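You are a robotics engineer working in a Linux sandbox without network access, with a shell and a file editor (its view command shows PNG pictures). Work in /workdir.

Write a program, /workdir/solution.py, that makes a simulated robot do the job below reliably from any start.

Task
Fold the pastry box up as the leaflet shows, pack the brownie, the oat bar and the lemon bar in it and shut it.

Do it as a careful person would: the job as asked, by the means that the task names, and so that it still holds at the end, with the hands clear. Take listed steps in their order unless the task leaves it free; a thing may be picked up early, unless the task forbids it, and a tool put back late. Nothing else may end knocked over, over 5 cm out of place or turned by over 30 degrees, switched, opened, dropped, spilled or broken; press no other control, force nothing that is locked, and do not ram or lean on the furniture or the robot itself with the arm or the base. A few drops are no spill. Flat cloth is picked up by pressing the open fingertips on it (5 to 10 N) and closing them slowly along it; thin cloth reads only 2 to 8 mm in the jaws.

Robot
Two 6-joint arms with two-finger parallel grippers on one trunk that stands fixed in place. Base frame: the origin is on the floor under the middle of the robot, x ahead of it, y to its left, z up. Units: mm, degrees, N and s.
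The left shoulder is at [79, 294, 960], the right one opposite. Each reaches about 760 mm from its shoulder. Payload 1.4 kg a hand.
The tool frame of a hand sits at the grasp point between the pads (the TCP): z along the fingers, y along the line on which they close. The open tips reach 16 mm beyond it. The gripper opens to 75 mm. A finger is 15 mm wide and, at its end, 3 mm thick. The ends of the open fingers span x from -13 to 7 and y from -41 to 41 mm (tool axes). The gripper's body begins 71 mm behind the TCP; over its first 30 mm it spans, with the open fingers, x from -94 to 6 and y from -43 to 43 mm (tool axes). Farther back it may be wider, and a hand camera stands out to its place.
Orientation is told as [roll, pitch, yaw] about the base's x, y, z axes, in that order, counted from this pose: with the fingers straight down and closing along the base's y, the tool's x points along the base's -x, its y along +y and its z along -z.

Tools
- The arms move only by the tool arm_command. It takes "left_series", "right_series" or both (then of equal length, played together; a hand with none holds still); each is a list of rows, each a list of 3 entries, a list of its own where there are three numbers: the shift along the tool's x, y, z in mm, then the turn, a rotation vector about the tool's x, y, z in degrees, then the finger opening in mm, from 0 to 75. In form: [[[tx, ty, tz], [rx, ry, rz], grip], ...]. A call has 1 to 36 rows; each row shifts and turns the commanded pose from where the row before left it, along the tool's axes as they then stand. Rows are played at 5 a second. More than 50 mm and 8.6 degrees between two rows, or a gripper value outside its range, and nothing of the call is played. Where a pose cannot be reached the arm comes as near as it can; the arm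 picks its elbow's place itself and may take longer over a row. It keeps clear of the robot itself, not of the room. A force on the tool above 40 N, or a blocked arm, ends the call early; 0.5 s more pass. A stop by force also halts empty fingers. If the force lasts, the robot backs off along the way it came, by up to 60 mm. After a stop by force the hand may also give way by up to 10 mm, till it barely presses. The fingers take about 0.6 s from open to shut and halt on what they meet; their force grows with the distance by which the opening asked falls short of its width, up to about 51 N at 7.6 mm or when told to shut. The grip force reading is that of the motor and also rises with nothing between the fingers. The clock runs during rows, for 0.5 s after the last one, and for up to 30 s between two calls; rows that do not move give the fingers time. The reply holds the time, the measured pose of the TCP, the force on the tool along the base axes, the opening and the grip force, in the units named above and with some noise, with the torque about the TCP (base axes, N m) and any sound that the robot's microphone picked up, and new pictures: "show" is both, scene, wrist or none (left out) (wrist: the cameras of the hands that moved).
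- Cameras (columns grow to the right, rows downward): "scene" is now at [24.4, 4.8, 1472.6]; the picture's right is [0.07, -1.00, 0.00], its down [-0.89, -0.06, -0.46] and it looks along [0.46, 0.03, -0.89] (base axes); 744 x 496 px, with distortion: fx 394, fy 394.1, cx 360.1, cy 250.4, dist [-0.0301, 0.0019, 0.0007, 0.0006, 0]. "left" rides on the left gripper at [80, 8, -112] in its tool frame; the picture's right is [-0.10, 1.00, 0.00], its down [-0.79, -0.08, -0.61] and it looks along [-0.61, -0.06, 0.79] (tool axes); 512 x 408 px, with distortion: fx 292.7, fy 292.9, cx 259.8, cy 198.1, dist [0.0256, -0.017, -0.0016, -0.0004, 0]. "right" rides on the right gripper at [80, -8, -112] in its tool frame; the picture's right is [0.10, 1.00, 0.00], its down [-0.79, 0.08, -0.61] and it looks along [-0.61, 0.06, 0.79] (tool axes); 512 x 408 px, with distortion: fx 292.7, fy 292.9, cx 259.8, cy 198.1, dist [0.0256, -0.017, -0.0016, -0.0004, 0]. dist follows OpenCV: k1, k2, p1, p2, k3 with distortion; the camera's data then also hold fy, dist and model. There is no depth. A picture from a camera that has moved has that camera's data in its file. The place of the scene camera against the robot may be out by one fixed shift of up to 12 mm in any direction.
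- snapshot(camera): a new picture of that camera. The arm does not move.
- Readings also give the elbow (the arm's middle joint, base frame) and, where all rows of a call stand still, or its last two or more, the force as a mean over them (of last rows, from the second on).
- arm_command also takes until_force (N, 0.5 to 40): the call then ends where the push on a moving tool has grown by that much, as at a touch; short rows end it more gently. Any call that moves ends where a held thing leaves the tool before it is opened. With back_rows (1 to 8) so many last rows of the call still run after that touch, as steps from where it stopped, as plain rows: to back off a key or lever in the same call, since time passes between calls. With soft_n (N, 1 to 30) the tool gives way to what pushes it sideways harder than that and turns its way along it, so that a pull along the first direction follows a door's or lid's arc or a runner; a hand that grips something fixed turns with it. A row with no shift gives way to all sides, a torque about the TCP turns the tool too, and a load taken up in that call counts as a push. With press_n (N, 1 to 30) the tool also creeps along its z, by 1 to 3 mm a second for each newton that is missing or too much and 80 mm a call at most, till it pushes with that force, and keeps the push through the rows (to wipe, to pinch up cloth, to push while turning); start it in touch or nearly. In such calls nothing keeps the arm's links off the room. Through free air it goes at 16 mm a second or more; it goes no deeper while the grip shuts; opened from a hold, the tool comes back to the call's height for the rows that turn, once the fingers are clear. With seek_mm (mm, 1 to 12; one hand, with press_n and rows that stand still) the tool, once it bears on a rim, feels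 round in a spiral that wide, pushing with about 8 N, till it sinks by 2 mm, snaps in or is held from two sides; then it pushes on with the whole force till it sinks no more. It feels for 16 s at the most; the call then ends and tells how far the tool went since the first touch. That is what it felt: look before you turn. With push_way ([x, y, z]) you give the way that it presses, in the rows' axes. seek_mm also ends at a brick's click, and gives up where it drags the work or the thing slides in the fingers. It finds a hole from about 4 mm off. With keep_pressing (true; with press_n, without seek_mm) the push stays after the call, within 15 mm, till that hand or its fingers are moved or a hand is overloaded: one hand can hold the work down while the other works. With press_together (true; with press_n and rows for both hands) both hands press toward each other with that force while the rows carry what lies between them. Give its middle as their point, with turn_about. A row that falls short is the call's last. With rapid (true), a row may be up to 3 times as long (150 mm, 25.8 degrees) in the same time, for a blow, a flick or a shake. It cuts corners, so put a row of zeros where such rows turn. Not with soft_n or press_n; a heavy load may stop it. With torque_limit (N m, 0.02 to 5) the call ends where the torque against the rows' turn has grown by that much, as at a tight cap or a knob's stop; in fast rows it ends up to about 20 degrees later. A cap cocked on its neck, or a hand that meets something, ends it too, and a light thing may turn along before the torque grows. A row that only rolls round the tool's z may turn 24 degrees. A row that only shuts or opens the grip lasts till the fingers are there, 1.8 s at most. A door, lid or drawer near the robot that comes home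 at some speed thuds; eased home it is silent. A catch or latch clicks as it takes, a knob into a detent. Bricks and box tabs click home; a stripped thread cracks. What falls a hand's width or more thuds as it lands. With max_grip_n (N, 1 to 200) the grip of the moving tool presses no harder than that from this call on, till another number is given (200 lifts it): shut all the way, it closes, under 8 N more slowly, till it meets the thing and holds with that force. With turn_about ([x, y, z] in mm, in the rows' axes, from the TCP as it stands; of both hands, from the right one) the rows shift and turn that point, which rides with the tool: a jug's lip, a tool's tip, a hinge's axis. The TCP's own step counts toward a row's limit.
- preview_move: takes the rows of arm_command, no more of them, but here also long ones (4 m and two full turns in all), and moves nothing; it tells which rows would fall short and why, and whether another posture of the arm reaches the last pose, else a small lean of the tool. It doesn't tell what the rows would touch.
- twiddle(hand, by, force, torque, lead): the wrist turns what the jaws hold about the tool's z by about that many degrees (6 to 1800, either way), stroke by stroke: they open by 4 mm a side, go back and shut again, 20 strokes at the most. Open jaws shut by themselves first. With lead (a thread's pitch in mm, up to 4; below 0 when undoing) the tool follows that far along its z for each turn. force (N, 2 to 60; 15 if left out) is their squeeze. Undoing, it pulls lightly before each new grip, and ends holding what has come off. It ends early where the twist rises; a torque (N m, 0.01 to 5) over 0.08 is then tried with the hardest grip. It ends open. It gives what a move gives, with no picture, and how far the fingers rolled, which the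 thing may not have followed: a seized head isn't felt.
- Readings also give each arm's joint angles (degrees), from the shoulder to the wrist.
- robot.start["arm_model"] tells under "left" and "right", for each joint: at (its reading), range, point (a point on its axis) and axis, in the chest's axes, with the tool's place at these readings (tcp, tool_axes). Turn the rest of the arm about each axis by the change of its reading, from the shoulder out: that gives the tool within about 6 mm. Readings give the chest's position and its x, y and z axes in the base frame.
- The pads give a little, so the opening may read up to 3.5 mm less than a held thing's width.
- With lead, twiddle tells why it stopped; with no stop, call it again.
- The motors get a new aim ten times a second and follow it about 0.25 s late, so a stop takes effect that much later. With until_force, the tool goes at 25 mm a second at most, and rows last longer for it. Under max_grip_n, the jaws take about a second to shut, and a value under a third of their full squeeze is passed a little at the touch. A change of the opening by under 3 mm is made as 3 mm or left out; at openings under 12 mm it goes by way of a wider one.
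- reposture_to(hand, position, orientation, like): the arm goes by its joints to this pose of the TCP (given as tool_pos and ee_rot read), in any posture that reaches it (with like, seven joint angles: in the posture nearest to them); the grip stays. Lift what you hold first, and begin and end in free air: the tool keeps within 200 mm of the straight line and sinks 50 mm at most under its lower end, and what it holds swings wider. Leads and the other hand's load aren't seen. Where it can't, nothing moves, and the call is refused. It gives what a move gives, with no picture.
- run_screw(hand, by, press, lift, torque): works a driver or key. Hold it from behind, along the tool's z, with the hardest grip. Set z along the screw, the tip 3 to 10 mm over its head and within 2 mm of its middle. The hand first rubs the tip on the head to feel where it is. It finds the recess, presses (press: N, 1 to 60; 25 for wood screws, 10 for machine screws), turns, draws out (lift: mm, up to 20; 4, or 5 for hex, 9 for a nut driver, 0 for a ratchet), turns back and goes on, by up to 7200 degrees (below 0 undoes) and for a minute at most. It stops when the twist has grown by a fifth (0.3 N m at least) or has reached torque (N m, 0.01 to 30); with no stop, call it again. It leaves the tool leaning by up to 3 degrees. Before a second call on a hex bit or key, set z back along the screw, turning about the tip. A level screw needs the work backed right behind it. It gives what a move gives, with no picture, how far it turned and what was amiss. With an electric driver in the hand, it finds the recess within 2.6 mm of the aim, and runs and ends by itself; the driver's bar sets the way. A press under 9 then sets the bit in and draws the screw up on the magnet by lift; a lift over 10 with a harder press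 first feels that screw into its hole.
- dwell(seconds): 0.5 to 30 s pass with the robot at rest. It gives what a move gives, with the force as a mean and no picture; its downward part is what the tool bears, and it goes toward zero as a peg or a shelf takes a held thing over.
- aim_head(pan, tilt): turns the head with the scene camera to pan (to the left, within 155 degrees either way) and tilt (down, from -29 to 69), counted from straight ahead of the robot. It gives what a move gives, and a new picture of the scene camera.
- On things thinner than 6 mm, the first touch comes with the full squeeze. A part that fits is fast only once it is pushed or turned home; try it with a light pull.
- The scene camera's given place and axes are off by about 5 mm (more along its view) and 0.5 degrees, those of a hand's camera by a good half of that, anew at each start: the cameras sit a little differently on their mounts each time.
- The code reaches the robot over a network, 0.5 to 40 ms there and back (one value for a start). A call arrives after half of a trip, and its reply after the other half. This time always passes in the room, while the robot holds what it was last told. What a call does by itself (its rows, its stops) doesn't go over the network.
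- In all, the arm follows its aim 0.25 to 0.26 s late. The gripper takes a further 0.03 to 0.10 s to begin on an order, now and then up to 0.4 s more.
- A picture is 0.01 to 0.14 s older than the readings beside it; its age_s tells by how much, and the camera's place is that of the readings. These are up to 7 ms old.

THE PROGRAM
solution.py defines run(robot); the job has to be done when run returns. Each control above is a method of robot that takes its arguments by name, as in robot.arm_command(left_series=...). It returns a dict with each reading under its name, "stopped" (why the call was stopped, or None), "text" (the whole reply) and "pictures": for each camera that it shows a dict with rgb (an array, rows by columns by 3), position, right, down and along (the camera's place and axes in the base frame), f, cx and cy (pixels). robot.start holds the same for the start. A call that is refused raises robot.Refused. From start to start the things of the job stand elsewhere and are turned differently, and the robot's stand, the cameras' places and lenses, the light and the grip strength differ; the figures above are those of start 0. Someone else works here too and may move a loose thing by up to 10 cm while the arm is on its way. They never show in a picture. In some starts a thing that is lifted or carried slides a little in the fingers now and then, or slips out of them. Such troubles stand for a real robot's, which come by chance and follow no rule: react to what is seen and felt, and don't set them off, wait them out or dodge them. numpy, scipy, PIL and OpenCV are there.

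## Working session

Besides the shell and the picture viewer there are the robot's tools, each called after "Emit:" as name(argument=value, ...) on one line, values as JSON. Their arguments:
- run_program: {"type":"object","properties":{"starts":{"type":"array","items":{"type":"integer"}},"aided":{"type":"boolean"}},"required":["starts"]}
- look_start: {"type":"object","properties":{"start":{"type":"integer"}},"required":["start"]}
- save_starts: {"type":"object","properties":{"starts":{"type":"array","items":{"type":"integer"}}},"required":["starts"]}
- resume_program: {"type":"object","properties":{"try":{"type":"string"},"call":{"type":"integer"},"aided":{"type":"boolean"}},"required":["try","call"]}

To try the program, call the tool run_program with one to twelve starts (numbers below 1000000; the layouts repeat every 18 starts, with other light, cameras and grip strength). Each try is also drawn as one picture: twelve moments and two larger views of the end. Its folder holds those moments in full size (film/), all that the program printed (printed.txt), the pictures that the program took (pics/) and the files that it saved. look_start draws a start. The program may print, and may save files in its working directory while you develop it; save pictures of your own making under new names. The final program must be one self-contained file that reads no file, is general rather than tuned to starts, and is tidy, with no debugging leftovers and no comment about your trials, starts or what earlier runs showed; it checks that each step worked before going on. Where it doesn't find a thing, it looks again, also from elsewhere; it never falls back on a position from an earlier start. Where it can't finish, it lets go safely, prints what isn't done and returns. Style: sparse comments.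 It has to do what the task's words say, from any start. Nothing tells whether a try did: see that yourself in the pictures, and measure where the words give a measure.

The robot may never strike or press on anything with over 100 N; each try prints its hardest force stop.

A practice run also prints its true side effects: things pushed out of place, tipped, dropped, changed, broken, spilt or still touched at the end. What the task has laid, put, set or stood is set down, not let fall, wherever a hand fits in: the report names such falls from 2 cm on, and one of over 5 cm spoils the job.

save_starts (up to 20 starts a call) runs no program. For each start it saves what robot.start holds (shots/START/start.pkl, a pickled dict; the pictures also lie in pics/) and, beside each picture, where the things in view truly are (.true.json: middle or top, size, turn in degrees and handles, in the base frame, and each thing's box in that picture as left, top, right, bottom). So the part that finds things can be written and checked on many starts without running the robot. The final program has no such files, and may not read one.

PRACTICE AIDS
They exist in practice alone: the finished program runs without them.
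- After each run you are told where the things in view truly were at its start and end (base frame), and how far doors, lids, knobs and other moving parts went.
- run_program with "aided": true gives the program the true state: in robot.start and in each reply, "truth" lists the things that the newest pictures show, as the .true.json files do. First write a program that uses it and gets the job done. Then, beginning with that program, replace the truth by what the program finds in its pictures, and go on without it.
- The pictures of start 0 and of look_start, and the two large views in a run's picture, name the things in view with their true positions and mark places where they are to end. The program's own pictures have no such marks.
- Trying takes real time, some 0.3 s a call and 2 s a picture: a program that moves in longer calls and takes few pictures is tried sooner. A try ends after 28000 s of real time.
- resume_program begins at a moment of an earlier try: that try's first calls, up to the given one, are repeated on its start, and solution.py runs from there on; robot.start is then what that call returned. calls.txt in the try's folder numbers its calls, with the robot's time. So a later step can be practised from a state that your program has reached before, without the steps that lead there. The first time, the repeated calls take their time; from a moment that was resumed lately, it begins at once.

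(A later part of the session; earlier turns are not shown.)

```bash
cd /workdir && ls && wc -l src/*.py && cat src/a_math.py src/b_arm.py
```

```text
__pycache__
build.py
ck
core.py
dev.py
ed.py
fake.py
layouts.pkl
mklay.py
mont.py
off.py
old
pics
runs
shots
solution.py
src
start0
t1.py
t2.py
t3.py
t4.py
t5.py
t6.py
v
why.py
   179 src/a_math.py
   116 src/b_arm.py
   172 src/c_box.py
    83 src/d_view.py
   243 src/e_find.py
   343 src/f_rig.py
   223 src/g_survey.py
   132 src/h_cakes.py
   291 src/i_plan.py
   249 src/j_tray.py
   247 src/k_lid.py
    16 src/l_run.py
  2294 total
"""Folds the pastry box as its leaflet shows, packs the three cakes and shuts the lid."""
import contextlib
import copy
import functools
import itertools
import math
import re

import cv2
import numpy as np
from scipy.optimize import least_squares
from scipy.spatial.transform import Rotation

X, Y, Z = np.eye(3)
TABLE = 740.0
CARD = 3.0
SIDE = {'left': 1, 'right': -1}
OTHER = {'left': 'right', 'right': 'left'}


class Failed(Exception):
    pass


# ---------------------------------------------------------------- poses
# Poses are 4 x 4 matrices. Most functions also take arrays of arguments and give arrays of poses.

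def vec(*v):
    return np.stack(np.broadcast_arrays(*v), -1).astype(float)


def norm(v):
    return np.linalg.norm(v, axis=-1)


def unit(v):
    return v / norm(v)[..., None]


def sind(a):
    return np.sin(np.radians(a))


def cosd(a):
    return np.cos(np.radians(a))


def atand(y, x):
    return np.degrees(np.arctan2(y, x))


def wrap(a, period=360):
    return (a + period / 2) % period - period / 2


def frame(p=(0, 0, 0), R=np.eye(3)):
    T = np.zeros(np.broadcast_shapes(np.shape(p)[:-1], R.shape[:-2]) + (4, 4))
    T[..., :3, :3], T[..., :3, 3], T[..., 3, 3] = R, p, 1
    return T


def move(x, y, z):
    return frame(vec(x, y, z))


def turn(axis, deg):
    k = np.cross(np.eye(3), axis)
    deg = np.asarray(deg, float)[..., None, None]
    return frame(R=np.eye(3) + sind(deg) * k + (1 - cosd(deg)) * (k @ k))


def up(height):
    return move(0, 0, height)


def on_table(x, y, yaw, height=0):
    return move(x, y, TABLE + height) @ turn(Z, yaw)


def origin(T):
    return T[..., :3, 3]


def yaw_of(T):
    return atand(T[..., 1, 0], T[..., 0, 0])


def inv(T):
    R = np.swapaxes(T[..., :3, :3], -1, -2)
    return frame(-(R @ T[..., :3, 3:])[..., 0], R)


def apply(T, P):
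    P = np.asarray(P, float)
    shift = origin(T)[..., None, :] if P.ndim > 1 and T.ndim > 2 else origin(T)
    return P @ np.swapaxes(T[..., :3, :3], -1, -2) + shift


def rotvec(T):
    return Rotation.from_matrix(T[..., :3, :3]).as_rotvec(degrees=True)


def nudge(x):
    return frame(x[..., :3], Rotation.from_rotvec(x[..., 3:6], degrees=True).as_matrix())


def twist(T):
    return np.concatenate([origin(T), rotvec(T)], -1)


def blend(A, B, t):
    return A @ nudge(np.asarray(t, float)[..., None] * twist(inv(A) @ B))


def apart(A, B):
    """Distance and angle between two poses."""
    d = twist(inv(A) @ B)
    return norm(d[..., :3]), norm(d[..., 3:])


def steps_between(A, B, step, angle):
    distance, turned = apart(A, B)
    return max(1, math.ceil(max(distance / step, turned / angle) - 1e-9))


def line(A, B, step=20, angle=6):
    n = steps_between(A, B, step, angle)
    return blend(A, B, np.arange(1, n + 1) / n)


def join(*parts):
    """Strings poses and paths together; a path runs along the last axis before the matrices."""
    parts = [T[None] if T.ndim == 2 else T for T in parts]
    batch = np.broadcast_shapes(*(T.shape[:-3] for T in parts))
    return np.concatenate([np.broadcast_to(T, batch + T.shape[-3:]) for T in parts], -3)


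def through(keys, rows):
    """Goes from each key (a row of numbers) to the next in so many rows; gives one array a column."""
    keys = np.array(keys, float)
    legs = zip(keys, keys[1:], np.broadcast_to(rows, len(keys) - 1))
    return np.vstack([keys[:1]] + [np.linspace(a, b, n + 1)[1:] for a, b, n in legs]).T


def combinations(*choices):
    return np.array(list(itertools.product(*choices)), float)


def lattice(x, y, z=0):
    return combinations(x, y, [z])


def search(score, centre, spread, count=200, rounds=8, enough=np.inf):
    """Cross-entropy search for the numbers with the highest score; score takes many rows of them at once."""
    rng = np.random.default_rng(0)
    pool = centre + np.asarray(spread) * rng.normal(size=(2 * count, len(spread)))
    pool[0] = centre
    scores = score(pool)
    for _ in range(rounds):
        best = np.argsort(-scores)[:count // 8]
        pool, scores = pool[best], scores[best]
        if scores[0] >= enough:
            break
        a, b, c = (pool[rng.integers(len(pool), size=count)] for _ in range(3))
        new = a + 0.55 * (b - c) + 0.25 * pool.std(0) * rng.normal(size=a.shape)
        pool, scores = np.vstack([pool, new]), np.r_[scores, score(new)]
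    return pool[scores.argmax()], scores.max()


def solve(errors, spread, soft, start=None, rounds=4):
    """Robust Gauss-Newton fit; spread is how far each unknown is expected to lie from zero."""
    spread = np.asarray(spread, float)
    x = np.zeros(len(spread)) if start is None else np.array(start, float)
    for _ in range(rounds):
        e = errors(x)
        J = np.array([(errors(x + d) - e) / 1e-3 for d in np.eye(len(x)) * 1e-3]).T
        w = 1 / (1 + (e / soft) ** 2) ** 2 / (4 * soft) ** 2
        x = x - np.linalg.solve(J.T @ (J * w[:, None]) + np.diag(spread ** -2), J.T @ (w * e) + x / spread ** 2)
    return x
# ---------------------------------------------------------------- the arms

DOWN = np.diag([-1.0, 1, -1, 1])
JOINT_LO = vec(-148, -88, 30, -88, 2, -118)
JOINT_HI = vec(173, 118, 175, 88, 178, 118)
JOINT_GIVE = vec(0.3, 0.19, 0.24, 3.0, 3.3, 4.0)  # degrees for each N m
UPPER, FORE, FORE_BEND = 264.0, math.hypot(245, 60), atand(60, 245)
TIP = vec(1.5, 0, 16)
TOE = vec(7, 0, 16)


def attitude(yaw, pitch=0, roll=0):
    """Fingers down and the camera behind, heading yaw; pitch swings the tips ahead, roll to the left."""
    return turn(Z, yaw) @ turn(Y, -pitch) @ turn(X, roll) @ DOWN


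def tip_at(p, yaw, pitch=0, roll=0, point=TIP):
    return frame(p) @ attitude(yaw, pitch, roll) @ frame(-point)


def back_off(T, distance):
    return T @ move(0, 0, -np.asarray(distance, float))


def shoulder_of(side):
    return vec(60, 300 * SIDE[side], 960)


def heading(side, p):
    d = p - shoulder_of(side)
    return atand(d[..., 1], d[..., 0])


def skeleton(side, q):
    """The tool's pose and the places of shoulder, elbow and both wrist joints."""
    s = SIDE[side]
    q0, q1, q2, q3, q4, q5 = np.moveaxis(q, -1, 0)[..., None]
    out = X * cosd(q0) - Y * s * sind(q0)
    across = Y * cosd(q0) + X * s * sind(q0)
    shoulder = shoulder_of(side) + 20 * out
    elbow = shoulder + UPPER * (out * sind(q1) + Z * cosd(q1))
    a = q1 + q2 - FORE_BEND
    wrist = elbow + FORE * (out * sind(a) + Z * cosd(a))
    a = q1 + q2 + q3
    link, x0 = out * sind(a) + Z * cosd(a), out * cosd(a) - Z * sind(a)
    z = link * sind(q4) - s * across * cosd(q4)
    y0 = link * s * cosd(q4) + across * sind(q4)
    x, y = x0 * cosd(q5) - s * y0 * sind(q5), s * x0 * sind(q5) + y0 * cosd(q5)
    knuckle = wrist + 74 * link
    return frame(knuckle + 44 * x + 166.3 * z, np.stack([x, y, z], -1)), (shoulder, elbow, wrist, knuckle, x0, across)


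def joints_for(side, T):
    """Joint angles for a tool pose; out of reach, the elbow's angle lies below its range."""
    s = SIDE[side]
    x, z = T[..., :3, 0], T[..., :3, 2]
    w = origin(T) - 44 * x - 166.3 * z - shoulder_of(side)
    az = atand(w[..., 1], w[..., 0])
    c, n = cosd(az), sind(az)
    x_out, x_across = x[..., 0] * c + x[..., 1] * n, x[..., 1] * c - x[..., 0] * n
    z_out, z_across = z[..., 0] * c + z[..., 1] * n, z[..., 1] * c - z[..., 0] * n
    pitch = wrap(atand(-z[..., 2], z_out) - 90) + 90
    swing = np.degrees(np.arcsin(np.clip(z_across, -1, 1)))
    r, h = np.hypot(w[..., 0], w[..., 1]) - 20 - 74 * cosd(pitch), w[..., 2] + 74 * sind(pitch)
    stretch = (r * r + h * h - UPPER ** 2 - FORE ** 2) / (2 * UPPER * FORE)
    bend = np.degrees(np.arccos(np.clip(stretch, -1, 1)))
    q1 = atand(r, h) - atand(FORE * sind(bend), UPPER + FORE * cosd(bend))
    q2 = bend + FORE_BEND
    roll = atand(x_across * cosd(swing) - (x_out * cosd(pitch) - x[..., 2] * sind(pitch)) * sind(swing),
                 -x_out * sind(pitch) - x[..., 2] * cosd(pitch))
    return vec(-s * az, q1, q2 - 80 * np.maximum(stretch - 1, 0), pitch + 90 - q1 - q2, 90 + s * swing, -s * roll)


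def slack(q):
    """Degrees that the tightest joint has left."""
    return np.minimum(q - JOINT_LO, JOINT_HI - q).min(-1)


def gravity_levers(side, q):
    """The weight's torque on each joint, in N m."""
    T, (shoulder, elbow, wrist, knuckle, x0, across) = skeleton(side, q)
    masses = [(12, (shoulder + elbow) / 2), (10, (elbow + wrist) / 2), (5, knuckle), (9, apply(T, (-40, 0, -105)))]
    pivots = [(shoulder, across), (elbow, across), (wrist, across), (knuckle, -SIDE[side] * x0)]
    torque = np.zeros(q.shape)
    for i, (p, axis) in enumerate(pivots):
        moment = sum(m * (c - p) for m, c in masses[i:])
        torque[..., i + 1] = (moment[..., 0] * axis[..., 1] - moment[..., 1] * axis[..., 0]) / 1000
    return torque


# Spheres (x, y, z, radius) that cover the hand, in the tool frame; a finger's y counts from its pad.
FINGER = np.array([(1.5, 1, 12, 4), (-4, 2, 2, 7), (-1, 3, -12, 8), (-20, 3, -10, 8), (-3, 7, -30, 10), (-22, 7, -27, 10),
                   (-42, 7, -24, 10), (-7, 11, -54, 14), (-40, 11, -52, 14), (-62, 10, -42, 12), (-80, 11, -60, 14)], float)
PALM = np.array([(x, y, -86, 22) for x in (-13, -43, -73) for y in (-23, 23)]
                + [(-43, 0, z, 31) for z in (-110, -140, -170)] + [(-80, 0, -108, 18)]
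                + [(10, 0, -125, 9), (35, 0, -125, 9), (60, 0, -125, 9), (88, 0, -122, 20)], float)
HAND = np.vstack([np.repeat(FINGER, 2, 0) * np.tile([(1, 1, 1, 1), (1, -1, 1, 1)], (len(FINGER), 1)), PALM])
JAW = np.r_[np.tile([0.5, -0.5], len(FINGER)), np.zeros(len(PALM))]
TIPS, FINGERS = 4, 2 * len(FINGER)
RADII = np.r_[HAND[:, 3], 42, 36, 44, 38, 38, 40, 52, 56, 56, 42, 42]


def arm_spheres(side, q, opening):
    """Centres of the spheres that cover a hand and its arm, fingertips first."""
    T, (shoulder, elbow, wrist, knuckle, x0, across) = skeleton(side, q)
    bulge = elbow + 60 * (sind(FORE_BEND) * (wrist - elbow) + cosd(FORE_BEND) * np.cross(wrist - elbow, across)) / FORE
    links = [knuckle - 60 * x0, knuckle] + [wrist + t * (bulge - wrist) for t in (0, 0.18, 0.36, 0.54, 0.74, 0.95)]
    links += [shoulder + t * (elbow - shoulder) for t in (1, 0.72, 0.48)]
    hand = apply(T, HAND[:, :3] + (np.asarray(opening, float)[..., None] * JAW)[..., None] * Y)
    return np.concatenate([hand, np.stack(links, -2)], -2)


def arm_gap(a, b):
    """How far two arms keep from each other."""
    squares = (a * a).sum(-1)[..., None] + (b * b).sum(-1)[..., None, :] - 2 * a @ np.swapaxes(b, -1, -2)
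    return (np.sqrt(np.maximum(squares, 0)) - RADII[:, None] - RADII).min((-1, -2))
```

```bash
cd /workdir && cat src/c_box.py src/d_view.py
```

```text
# ---------------------------------------------------------------- the box
# The box frame stands on the table under the base's middle, with y toward the lid.

def mirrored(half):
    return half + [(-x, y) for x, y in half[::-1]]


class Panel:
    """A panel in its own frame: x along its crease, y out over it, z = 0 in the middle of the card."""

    def __init__(self, parent, at, facing, outline):
        self.parent = parent
        self.seat = move(*at, 0 if parent else CARD / 2) @ turn(Z, facing)
        outline = np.array(outline, np.float32)
        if cv2.contourArea(outline, oriented=True) < 0:
            outline = outline[::-1].copy()
        self.outline = np.c_[outline, np.zeros(len(outline))]
        self.low, self.high = self.outline.min(0) - Z * CARD / 2, self.outline.max(0) + Z * CARD / 2
        self.reach = self.high[1]
        hull = cv2.convexHull(outline)[:, 0].astype(float)
        self.normals = unit(np.roll(hull, -1, 0) - hull)[:, ::-1] * (1, -1)
        self.limits = (hull * self.normals).sum(1)

    def holds(self, P):
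        return (P[..., :2] @ self.normals.T <= self.limits).all(-1)


def all_panels():
    panels = {
        'base': Panel(None, (0, 0), 0, mirrored([(91.3, -96.7), (91.3, 96.7)])),
        'front': Panel('base', (0, -96.7), 180, mirrored([(92.8, 0), (92.8, 55.3)])),
        'top': Panel('front', (0, 55.3), 0, mirrored([(88.5, 0), (88.5, 6.5)])),
        'inner': Panel('top', (0, 6.5), 0, mirrored([(88.5, 0), (85.7, 53.5), (70, 53.5), (68, 56.5), (36, 56.5), (34, 53.5)])),
        'back': Panel('base', (0, 96.7), 0, mirrored([(91.5, 0), (91.5, 55.2)])),
        'lid': Panel('back', (0, 55.2), 0, mirrored([(86.8, 0), (86.8, 182.1)])),
        'flap': Panel('lid', (0, 182.1), 0, mirrored([(82.8, 0), (71.2, 47.6)]))}
    for name, s in (('near', -1), ('far', 1)):
        panels[name + ' side'] = Panel('base', (s * 91.3, 0), -90 * s, mirrored([(93.5, 0), (93.5, 55.3)]))
        for ear, t, end in (('front', s, 59.9), ('back', -s, 58.2)):
            corners = [(3.2, 0), (53.3, 0), (53.3, 38.5), (44, end), (3.2, end)]
            panels[f'{name} {ear} ear'] = Panel(name + ' side', (t * 93.5, 0), -90 * t, [(-t * x, y) for x, y in corners])
        corners = [(3.1, 0), (8.4, 11.8), (18.3, 24), (35.5, 36.2), (57.6, 47.4), (158.1, 47.4), (176.5, 0)]
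        panels[name + ' wing'] = Panel('lid', (s * 86.8, 0), -90 * s, [(-s * x, y) for x, y in corners])
    return panels


PANELS = all_panels()
NAMES = list(PANELS)


def tipped(tilt):
    """The tray tipped over its front edge."""
    return move(0, -98.2, 0) @ turn(X, tilt) @ move(0, 98.2, 0)


def unfold(angles):
    """Each panel's pose in the box frame."""
    poses = {None: tipped(angles.get('tilt', 0))}
    for name, panel in PANELS.items():
        poses[name] = poses[panel.parent] @ panel.seat @ turn(X, angles.get(name, 0))
    del poses[None]
    return poses


def locked(angles):
    return angles.get('top', 0) == 90


def hinge(angles, name):
    return unfold({**angles, name: 0})[name]


def with_children(names):
    family = set(names)
    for name, panel in PANELS.items():
        if panel.parent in family:
            family.add(name)
    return family


class Marks:
    """Points on panels, each with the direction across the edge or line that it lies on."""

    def __init__(self, segments, spacing=4):
        rows = []
        for name, a, b in segments:
            way = unit(np.subtract(b, a, dtype=float))
            for t in np.arange(2.5, math.dist(a, b) - 2.4, spacing):
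                rows.append((NAMES.index(name), *(a + t * way), 0, 1, way[1], -way[0], 0, 0, 0, 0, 1, 0))
        rows = np.array(rows)
        self.panel, self.local = rows[:, 0].astype(int), rows[:, 1:].reshape(-1, 3, 4)

    def placed(self, angles, pick=slice(None)):
        """The points, their directions and their panels' normals, in the box frame."""
        poses = np.array(list(unfold(angles).values()))
        return np.einsum('nij,nkj->kni', poses[self.panel[pick], :3], self.local[pick])


EDGES = Marks([(name, a[:2], b[:2]) for name, p in PANELS.items() for a, b in zip(p.outline, np.roll(p.outline, -1, 0))])
# Dark lines of the flat blank: slots, slits and creases.
LINES = Marks([('base', (s * x0, y0), (s * x1, y1)) for s in (1, -1) for x0, y0, x1, y1 in (
    (36, -90, 70, -90), (93.6, -97, 93.6, -149), (93.2, 97, 93.2, 147), (0, -96.8, 88, -96.8), (0, 96.7, 88, 96.7),
    (91.3, -85, 91.3, 85), (0, 151.9, 84, 151.9), (0, 334, 80, 334), (86.8, 165, 86.8, 325), (98, 93.4, 143, 93.4),
    (98, -93.5, 143, -93.5))])


def surface(angles, spacing=25):
    """Points all over the card, in the box frame."""
    points = [EDGES.placed(angles, slice(None, None, spacing // 4))[0]]
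    for name, T in unfold(angles).items():
        panel = PANELS[name]
        grid = lattice(*(np.arange(a + 2, b, 1.6 * spacing) for a, b in zip(panel.low[:2], panel.high)))
        points.append(apply(T, np.vstack([panel.outline, grid[panel.holds(grid)]])))
    return np.vstack(points)


def card_distance(eye, rays, angles):
    """How far along each ray from eye (box frame) it first meets the card."""
    first = np.full(len(rays), np.inf)
    for name, T in unfold(angles).items():
        start, way = apply(inv(T), eye), rays @ T[:3, :3]
        for face in (CARD / 2, -CARD / 2):
            t = (face - start[2]) / np.where(abs(way[:, 2]) < 1e-9, 1e-9, way[:, 2])
            hit = (t > 0) & PANELS[name].holds(start + t[:, None] * way)
            first = np.where(hit, np.minimum(first, t), first)
    return first


CAKES = {'brownie': vec(55, 55, 24), 'oat bar': vec(85, 45, 22), 'lemon bar': vec(70, 45, 21)}


# ---------------------------------------------------------------- the room

class Block:
    def __init__(self, T, low, high):
        self.T, self.into, self.low, self.high = T, inv(T), np.array(low, float), np.array(high, float)

    def distance(self, P):
        """Signed distance of points from the block."""
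        beyond = abs(apply(self.into, P) - (self.high + self.low) / 2) - (self.high - self.low) / 2
        x, y, z = np.moveaxis(beyond, -1, 0)
        deepest = np.maximum(np.maximum(x, y), z)
        return np.where(deepest < 0, deepest, np.sqrt(np.maximum(x, 0) ** 2 + np.maximum(y, 0) ** 2 + np.maximum(z, 0) ** 2))

    def hides(self, eye, P, rim=0):
        start = apply(self.into, eye)
        way = apply(self.into, P) - start + 1e-9
        a, b = (self.low - rim - start) / way, (self.high + rim - start) / way
        return np.minimum(a, b).max(-1).clip(0) < np.maximum(a, b).min(-1).clip(None, 1)


CHEST = Block(np.eye(4), (-100, -382, 797), (169, 382, 862))
NECK = Block(np.eye(4), (-70, -60, 860), (65, 60, 1600))
SHOULDERS = {side: Block(frame(shoulder_of(side)), (-48, -48, -100), (48, 48, 90)) for side in SIDE}
TABLE_SIZE = vec(1100, 700)
LEAFLET_SIZE, LEAFLET_LEAN = vec(420, 316), 33


def furniture(table):
    """What stands round the table, whose frame has x along its near edge to the right and y away from that edge."""
    half = TABLE_SIZE[0] / 2
    return [Block(table, (half, -2000, -700), (half + 500, 2000, 1500)),
            Block(table, (-half - 900, -2000, -700), (-half - 20, 2000, 330)),
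            Block(table, (-half, 470, -100), (half, 1000, 150))]


def leaflet_block(foot):
    return Block(foot @ turn(X, 90 - LEAFLET_LEAN), (-LEAFLET_SIZE[0] / 2, 0, -150), (LEAFLET_SIZE[0] / 2, LEAFLET_SIZE[1], 0))


def cake_block(name, T):
    return Block(T, CAKES[name] * (-0.5, -0.5, 0), CAKES[name] * (0.5, 0.5, 1))
# ---------------------------------------------------------------- pictures

class View:
    """A picture with its lens. T is the camera's pose, good to slop pixels; arms may hide things."""

    def __init__(self, picture):
        self.rgb = np.asarray(picture['rgb'])
        axes = np.array([picture['right'], picture['down'], picture['along']], float).T
        self.T = self.told = frame(picture['position'], Rotation.from_matrix(axes).as_matrix())
        self.K = np.array([[picture['f'], 0, picture['cx']],
                           [0, picture.get('fy', picture['f']), picture['cy']], [0, 0, 1]], float)
        self.D = np.array(picture.get('dist', np.zeros(5)), float)
        self.colour = cv2.GaussianBlur(self.rgb.astype(np.float32), (0, 0), 0.8) + 1
        self.red = np.ascontiguousarray(self.colour[..., 0])
        self.warm = self.red - self.colour[..., 2]
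        self.tint = np.log(self.red / self.colour[..., 2])
        self.arms, self.read, self.slop = [], None, 1

    def pixels(self, P, T=None):
        Q = apply(inv(self.T if T is None else T), P)
        depth = np.maximum(Q[..., 2], 1e-3)
        x, y = np.clip(Q[..., 0] / depth, -1.6, 1.6), np.clip(Q[..., 1] / depth, -1.6, 1.6)
        r = x * x + y * y
        k1, k2, p1, p2, k3 = self.D
        f = 1 + r * (k1 + r * (k2 + r * k3))
        u = x * f + 2 * p1 * x * y + p2 * (r + 2 * x * x)
        v = y * f + p1 * (r + 2 * y * y) + 2 * p2 * x * y
        return vec(self.K[0, 0] * u + self.K[0, 2], self.K[1, 1] * v + self.K[1, 2])

    def rays(self, uv, T=None):
        flat = cv2.undistortPoints(np.asarray(uv, float).reshape(-1, 1, 2), self.K, self.D).reshape(-1, 2)
        return unit(np.c_[flat, np.ones(len(flat))] @ (self.T if T is None else T)[:3, :3].T)

    def inside(self, uv, border=5):
        return ((uv > border) & (uv < np.array(self.rgb.shape[1::-1]) - 1 - border)).all(-1)

    def sees(self, P):
        """Which points lie in the picture and are not hidden by the robot."""
        eye = origin(self.T)
        hidden = CHEST.hides(eye, P, 10)
        for centres in self.arms:
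            hidden = hidden | hidden_by(centres, eye, P)
        return self.inside(self.pixels(P)) & ~hidden


def hidden_by(centres, eye, P):
    radii = 1.05 * RADII + 4
    outside = norm(centres - eye) > radii + 15
    c, radii = centres[outside] - eye, radii[outside]
    along = unit(P - eye) @ c.T
    return ((norm(c) ** 2 - along ** 2 < radii ** 2) & (along > 0) & (along < norm(P - eye)[..., None] + radii)).any(-1)


def sample(image, uv):
    flat = np.asarray(uv, np.float32).reshape(-1, 2)
    padded = np.resize(flat, (len(flat) // 1000 + 1, 1000, 2))
    values = cv2.remap(image, padded, None, cv2.INTER_LINEAR, borderMode=cv2.BORDER_REPLICATE)
    return values.reshape((-1,) + image.shape[2:])[:len(flat)].reshape(np.shape(uv)[:-1] + image.shape[2:])


class Plan:
    """The room at one height as the views show it from above; colours are logarithms."""
    CELL = 4.0

    def __init__(self, views, height=0):
        x, y = np.meshgrid(np.arange(-400, 1300, self.CELL), np.arange(-1000, 1300, self.CELL))
        self.points = vec(x, y, TABLE + height)
        self.seen, colour = np.zeros(x.shape, bool), np.ones(x.shape + (3,), np.float32)
        for view in views:
            new = ~self.seen & view.inside(view.pixels(self.points))
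            new[new] = view.sees(self.points[new])
            colour[new] = sample(view.colour, view.pixels(self.points[new]))
            self.seen |= new
        self.shade = shade_of(colour)

    def read(self, image, P):
        return sample(image.astype(np.float32), (P[..., :2] - self.points[0, 0, :2]) / self.CELL)


def shade_of(colour):
    """Brightness, red against blue and red against green."""
    red, green, blue = np.moveaxis(np.log(colour), -1, 0)
    return vec(red, red - blue, red - green)
```

```bash
cd /workdir && cat src/e_find.py
```

```text
# ---------------------------------------------------------------- finding the box

def find_box(views, angles, guess=None):
    """The box's pose, from laying its outline over the card's colour as seen from above."""
    plan = Plan(views)
    light, tint = plan.shade[..., 0], plan.shade[..., 1]
    near = plan.seen & (norm(plan.points - (400, 0, TABLE)) < 380) & (light > 3.9)
    grey, brown = np.percentile(tint[near], [25, 93])
    card = np.clip((tint - grey) / (brown - grey), 0, 1)
    card[light < np.median(light[near & (card > 0.8)]) - 0.9] = 0.2
    card = np.where(plan.seen, card - 0.35, 0).astype(np.float32)
    eye, half = origin(views[0].T), 115
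    centre = vec(400, 0, TABLE) if guess is None else origin(guess)
    far = norm(plan.points - centre)[half:-half, half:-half] > (450 if guess is None else 180)
    peaks = []
    for yaw in np.arange(0, 360, 3) if guess is None else yaw_of(guess) + np.arange(-45, 46, 3):
        shape = np.zeros((2 * half + 1,) * 2, np.uint8)
        for name, T in unfold(angles).items():
            P = apply(on_table(*centre[:2], yaw) @ T, PANELS[name].outline)
            P = eye + (P - eye) * (TABLE - eye[2]) / (P[:, 2:] - eye[2])
            cv2.fillPoly(shape, [np.round((P - centre)[:, :2] / plan.CELL + half).astype(np.int32)], 1)
        ring = cv2.dilate(shape, np.ones((13, 13), np.uint8)) - shape
        score = cv2.matchTemplate(card, (shape / shape.sum() - ring / ring.sum()).astype(np.float32), cv2.TM_CCORR)
        score[far] = -1
        _, peak, _, (i, j) = cv2.minMaxLoc(score)
        peaks.append((peak, *plan.points[j + half, i + half, :2], yaw))
    fits = []
    while peaks and len(fits) < 4:
        _, x, y, yaw = max(peaks)
        fits.append(fit_box(views[:1], on_table(x, y, yaw), angles, reaches=(12, 8, 4, 3)))
        peaks = [peak for peak in peaks if abs(wrap(peak[3] - yaw)) > 20]
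    return max(fits, key=lambda fit: fit[2] - 0.3 * fit[3])[0]


class Match:
    """Where the box's outline (and the flat blank's lines) show within reach pixels of where they are expected.

    T is the camera's pose in the box frame.
    """

    def __init__(self, view, T, angles, reach, lines=False, names=NAMES):
        self.view, self.expected, self.parts = view, 0, []
        self.steps = np.arange(-reach, reach + 0.01, 0.5)
        for marks in (EDGES, LINES) if lines else (EDGES,):
            pick = np.flatnonzero(np.isin(marks.panel, [NAMES.index(n) for n in names]))
            P, out, normal = marks.placed(angles, pick)
            seen = view.sees(apply(view.T @ inv(T), P)) & view.inside(view.pixels(P, T), 6)
            if seen.sum() > 2:
                self.add(marks, T, angles, pick[seen], P[seen], out[seen], normal[seen])

    def add(self, marks, T, angles, pick, P, out, normal):
        view = self.view
        uv = view.pixels(P, T)
        along = view.pixels(P + np.cross(normal, out), T) - uv
        n = unit(along[:, ::-1] * (1, -1) + 1e-9)
        scale = ((view.pixels(P + out, T) - uv) * n).sum(1)
        n *= np.where(scale < 0, -1, 1)[:, None]
        lift = np.full(len(P), CARD / 2)
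        if marks is EDGES:
            lift *= np.sign(((view.pixels(P + normal, T) - uv) * n).sum(1))
        uv = view.pixels(P + lift[:, None] * normal, T)
        if marks is EDGES:
            def covered(d):
                return np.isfinite(card_distance(origin(T), view.rays(uv + d * n, T), angles))

            keep = ~covered(1.5) & ~covered(4) & ~covered(8) & covered(-3)
            pick, lift, uv, n, along = (a[keep] for a in (pick, lift, uv, n, along))
            self.expected += len(pick)
            gain, least = self.edge_gain(uv, n), 0.2
        else:
            gain, least = self.line_gain(uv, n, np.maximum(2.5, 4 * abs(scale))[:, None]), 0.025
        k, i = gain.argmax(1), np.arange(len(pick))
        ok = (gain[i, k] > least) & (k > 0) & (k < len(self.steps) - 1)
        k = np.clip(k, 1, len(self.steps) - 2)
        a, b, c = gain[i, k - 1], gain[i, k], gain[i, k + 1]
        found = uv + n * (self.steps[k] + 0.25 * (a - c) / np.minimum(a - 2 * b + c, -1e-6))[:, None]
        weight = np.sqrt(np.minimum(norm(along) / 0.5, 1)) * (1 if marks is EDGES else 0.5)
        self.parts.append((marks, pick[ok], lift[ok], found[ok], n[ok] * weight[ok, None]))

    def profile(self, image, uv, n, offset):
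        return sample(image, uv[:, None] + (self.steps + offset)[..., None] * n[:, None])

    def edge_gain(self, uv, n):
        (warm_in, warm_out), (red_in, red_out), (tint_in, tint_out) = (
            [self.profile(image, uv, n, s * d) for s in (-1, 1)]
            for image, d in ((self.view.warm, 1), (self.view.red, 3), (self.view.tint, 3)))
        return (warm_in - warm_out) / (0.35 * red_in + 8) * (red_out > 0.3 * red_in) * (tint_in - tint_out > 0.22)

    def line_gain(self, uv, n, width):
        left, a, b, c, right = (self.profile(self.view.red, uv, n, d * width) for d in (-1, -0.25, 0, 0.25, 1))
        tint = np.minimum(*(self.profile(self.view.tint, uv, n, d * width) for d in (-1, 1)))
        on_card = tint > np.median(sample(self.view.tint, uv)) - 0.2
        return ((left + right) / 2 - (a + b + c) / 3) / (np.minimum(left, right) + 1) * on_card

    def errors(self, T, angles):
        errors = [np.zeros(0)]
        for marks, pick, lift, found, n in self.parts:
            P, _, normal = marks.placed(angles, pick)
            errors.append(((self.view.pixels(P + lift[:, None] * normal, T) - found) * n).sum(1))
        return np.concatenate(errors)


def fit_box(views, box, angles, loose=None, spread=(30, 30, 10), reaches=(8, 5, 3, 3)):
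    """Fits the box's place and the loose angles (name: how far off it may be) to the views.

    Gives the pose, the angles, and how many of the outline's points agree and were to be seen.
    """
    loose = loose or {}

    def state(x):
        changed = {name: angles.get(name, 0) + d for name, d in zip(loose, x[3:])}
        return move(x[0], x[1], 0) @ box @ turn(Z, x[2]), {**angles, **changed}

    def errors(x):
        pose, folds = state(x)
        return np.concatenate([m.errors(inv(pose) @ m.view.T, folds) / m.view.slop for m in matches])

    x = np.zeros(3 + len(loose))
    for reach in reaches:
        pose, folds = state(x)
        matches = [Match(v, inv(pose) @ v.T, folds, reach * v.slop) for v in views]
        x = solve(errors, np.r_[spread, list(loose.values())], reach / 4, x)
    return *state(x), int((abs(errors(x)) < 1.3).sum()), sum(m.expected for m in matches)


def best_angles(views, box, angles, name, spread):
    """Sets one angle to what the views bear out most, within twice its spread."""
    def support(change):
        folds = {**angles, name: angles.get(name, 0) + change}
        matches = [Match(v, inv(box) @ v.T, folds, 4 * v.slop, names=with_children([name])) for v in views]
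        errors = np.concatenate([m.errors(inv(box) @ m.view.T, folds) / m.view.slop for m in matches])
        return np.exp(-(errors / 2.5) ** 2).sum() - 0.3 * sum(m.expected for m in matches) - 3 * (change / spread) ** 2

    return {**angles, name: angles.get(name, 0) + max(np.arange(-2 * spread, 2 * spread + 1, 4), key=support)}


def locate_camera(view, T, reaches=(28, 28, 14, 7, 3)):
    """The camera's pose over the flat blank from the guess T, the whitening matrix of its error, and the points used."""
    x = np.zeros(6)
    for reach in reaches:
        match = Match(view, T @ nudge(x), {}, reach, lines=True)
        x = solve(lambda y: match.errors(T @ nudge(y), {}), [12] * 3 + [4] * 3, reach / 4, x)
    T = T @ nudge(x)
    e = match.errors(T, {})
    J = np.array([(match.errors(T @ nudge(d), {}) - e) / 1e-3 for d in np.eye(6) * 1e-3]).T[abs(e) < 0.7]
    cover = np.linalg.inv(J.T @ J / 0.8 ** 2 + 1e-4 * np.eye(6))
    if view.read is not None:
        cover += np.diag([0.45 ** 2] * 3 + [0.12 ** 2] * 3)
    return T, np.linalg.inv(np.linalg.cholesky(cover)), len(J)


# ---------------------------------------------------------------- finding the other things

def near_to(shade, wanted, tolerance):
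    return np.exp(-0.5 * (((shade - wanted) / tolerance) ** 2).sum(-1) ** 2)


def find_table(plan, box):
    """The table's frame and the shade of its top."""
    P = apply(inv(box), plan.points)
    beside = np.maximum(abs(P[..., 0]) - 147, abs(P[..., 1] - 85) - 297)
    close = plan.seen & (beside > -20) & (beside < 60)
    ring = plan.shade[close]
    grey = ring[near_to(ring[::5, None], ring[::5], (0.15, 0.03, 0.02)).sum(1).argmax() * 5]
    shade = cv2.GaussianBlur(plan.shade, (0, 0), 1)
    even = (np.hypot(*np.gradient(shade[..., 0])) < 0.022) & (near_to(shade, grey, (0.32, 0.05, 0.035)) > 0.4)
    _, parts = cv2.connectedComponents(cv2.erode((even & plan.seen).astype(np.uint8), None), connectivity=4)
    top = cv2.dilate((np.isin(parts, parts[close]) & (parts > 0)).astype(np.float32), None, iterations=3)
    known = cv2.erode((plan.seen & (beside > 0)).astype(np.float32), None, iterations=3)
    top, other = cv2.blur(top, (3, 3)), cv2.blur(known * (1 - top), (3, 3))
    w, d = TABLE_SIZE
    corners = np.array([(-w / 2, 0), (w / 2, 0), (w / 2, d), (-w / 2, d)])
    rim = Marks([('base', a, b) for a, b in zip(corners, np.roll(corners, -1, 0))], 25).local[..., :3]
    area = lattice(np.arange(-w / 2 + 40, w / 2, 85), np.arange(40, d, 88))

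    def score(x, band=9):
        T = on_table(*x.T)
        inner, outer = (apply(T, rim[:, 0] + s * band * rim[:, 1]) for s in (-1, 1))
        edges = plan.read(top, inner) * (plan.read(other, outer) - plan.read(top, outer))
        return edges.sum(1) + plan.read(top, apply(T, area)).sum(1)

    found = []
    for yaw in yaw_of(box) - 90 + np.arange(-48, 49, 3):
        x = apply(on_table(*origin(box)[:2], yaw), lattice(np.arange(-300, 300, 20), np.arange(-380, -40, 20)))
        x[:, 2] = yaw
        scores = score(x, 18)
        found.append((scores.max(), *x[scores.argmax()]))
    return on_table(*search(score, max(found)[1:], (12, 12, 2), 150)[0]), grey


def find_leaflet(plan, eye, table, grey):
    """The frame at the middle of the leaflet's foot."""
    d = plan.shade - grey
    white = np.clip((d[..., 0] - 0.25) / 0.2, 0, 1) * (d[..., 1] < 0.2)
    worth = np.where(plan.seen, white - 0.5, 0)
    x, y, _ = lattice(np.arange(-236, 237, 8), np.arange(-28, 150, 8)).T
    depth = np.minimum(LEAFLET_SIZE[0] / 2 - abs(x), y)
    x, y, sign = (a[depth < 30] for a in (x, y, np.sign(depth)))
    face = apply(turn(X, 90 - LEAFLET_LEAN), vec(x, y, 0))

    def pose(x):
        return table @ move(x[..., 0], x[..., 1], 0) @ turn(Z, x[..., 2])

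    def score(x):
        P = apply(pose(x), face)
        return plan.read(worth, eye + (P - eye) * (TABLE - eye[2]) / (P[..., 2:] - eye[2])) @ sign

    return pose(search(score, vec(0, 420, 0), (70, 45, 9), 400, 14)[0])


CAKE_SHADES = {'brownie': ((-0.6, 0.36, 0.25), (0.45, 0.22, 0.13)), 'oat bar': ((0.35, 1.1, 0.4), (0.55, 0.38, 0.15)),
               'lemon bar': ((0.6, 0.55, 0.1), (0.45, 0.28, 0.055))}


def find_cake(views, name, grey, allowed, floor=0):
    """The pose of a cake's foot and how well its colour fills that place; allowed tells where it may lie."""
    size = CAKES[name]
    plan = Plan(views, floor + 0.7 * size[2])
    like = near_to(plan.shade - grey, *CAKE_SHADES[name]) * plan.seen * allowed(plan.points)
    blob = cv2.blur(like, (9, 9)) - 0.7 * cv2.blur(like, (31, 31))
    centre = plan.points[np.unravel_index(blob.argmax(), blob.shape)]
    view = max(views, key=lambda v: v.sees(centre + lattice((-35, 0, 35), (-35, 0, 35))).sum())
    P = centre + lattice(np.arange(-80, 81, 2.5), np.arange(-80, 81, 2.5))
    P = P[view.sees(P)]
    worth = near_to(shade_of(sample(view.colour, view.pixels(P))) - grey, *CAKE_SHADES[name]) - 0.3

    def inside(x):
        block = inv(on_table(*x.T, floor + size[2] / 2))
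        start = apply(block, origin(view.T))[:, None]
        way = apply(block, P) - start + 1e-9
        a, b = (-size / 2 - start) / way, (size / 2 - start) / way
        return np.clip((np.maximum(a, b).min(-1) - np.minimum(a, b).max(-1)) * norm(way) / 4 + 0.5, 0, 1)

    x, _ = search(lambda x: inside(x) @ worth, vec(*centre[:2], 0), (8, 8, 50), 60, 12)
    filled = inside(x[None])[0] @ (worth + 0.3) * 2.5 ** 2 / (size[0] * size[1])
    return on_table(*x, floor), filled


def gone(view, name, T, grey):
    """Whether the view shows that a cake isn't at T."""
    P = apply(T, lattice((-0.25, 0, 0.25), (-0.25, 0, 0.25), 1) * CAKES[name])
    P = P[view.sees(P)]
    return len(P) > 4 and near_to(shade_of(sample(view.colour, view.pixels(P))) - grey, *CAKE_SHADES[name]).mean() < 0.4
```

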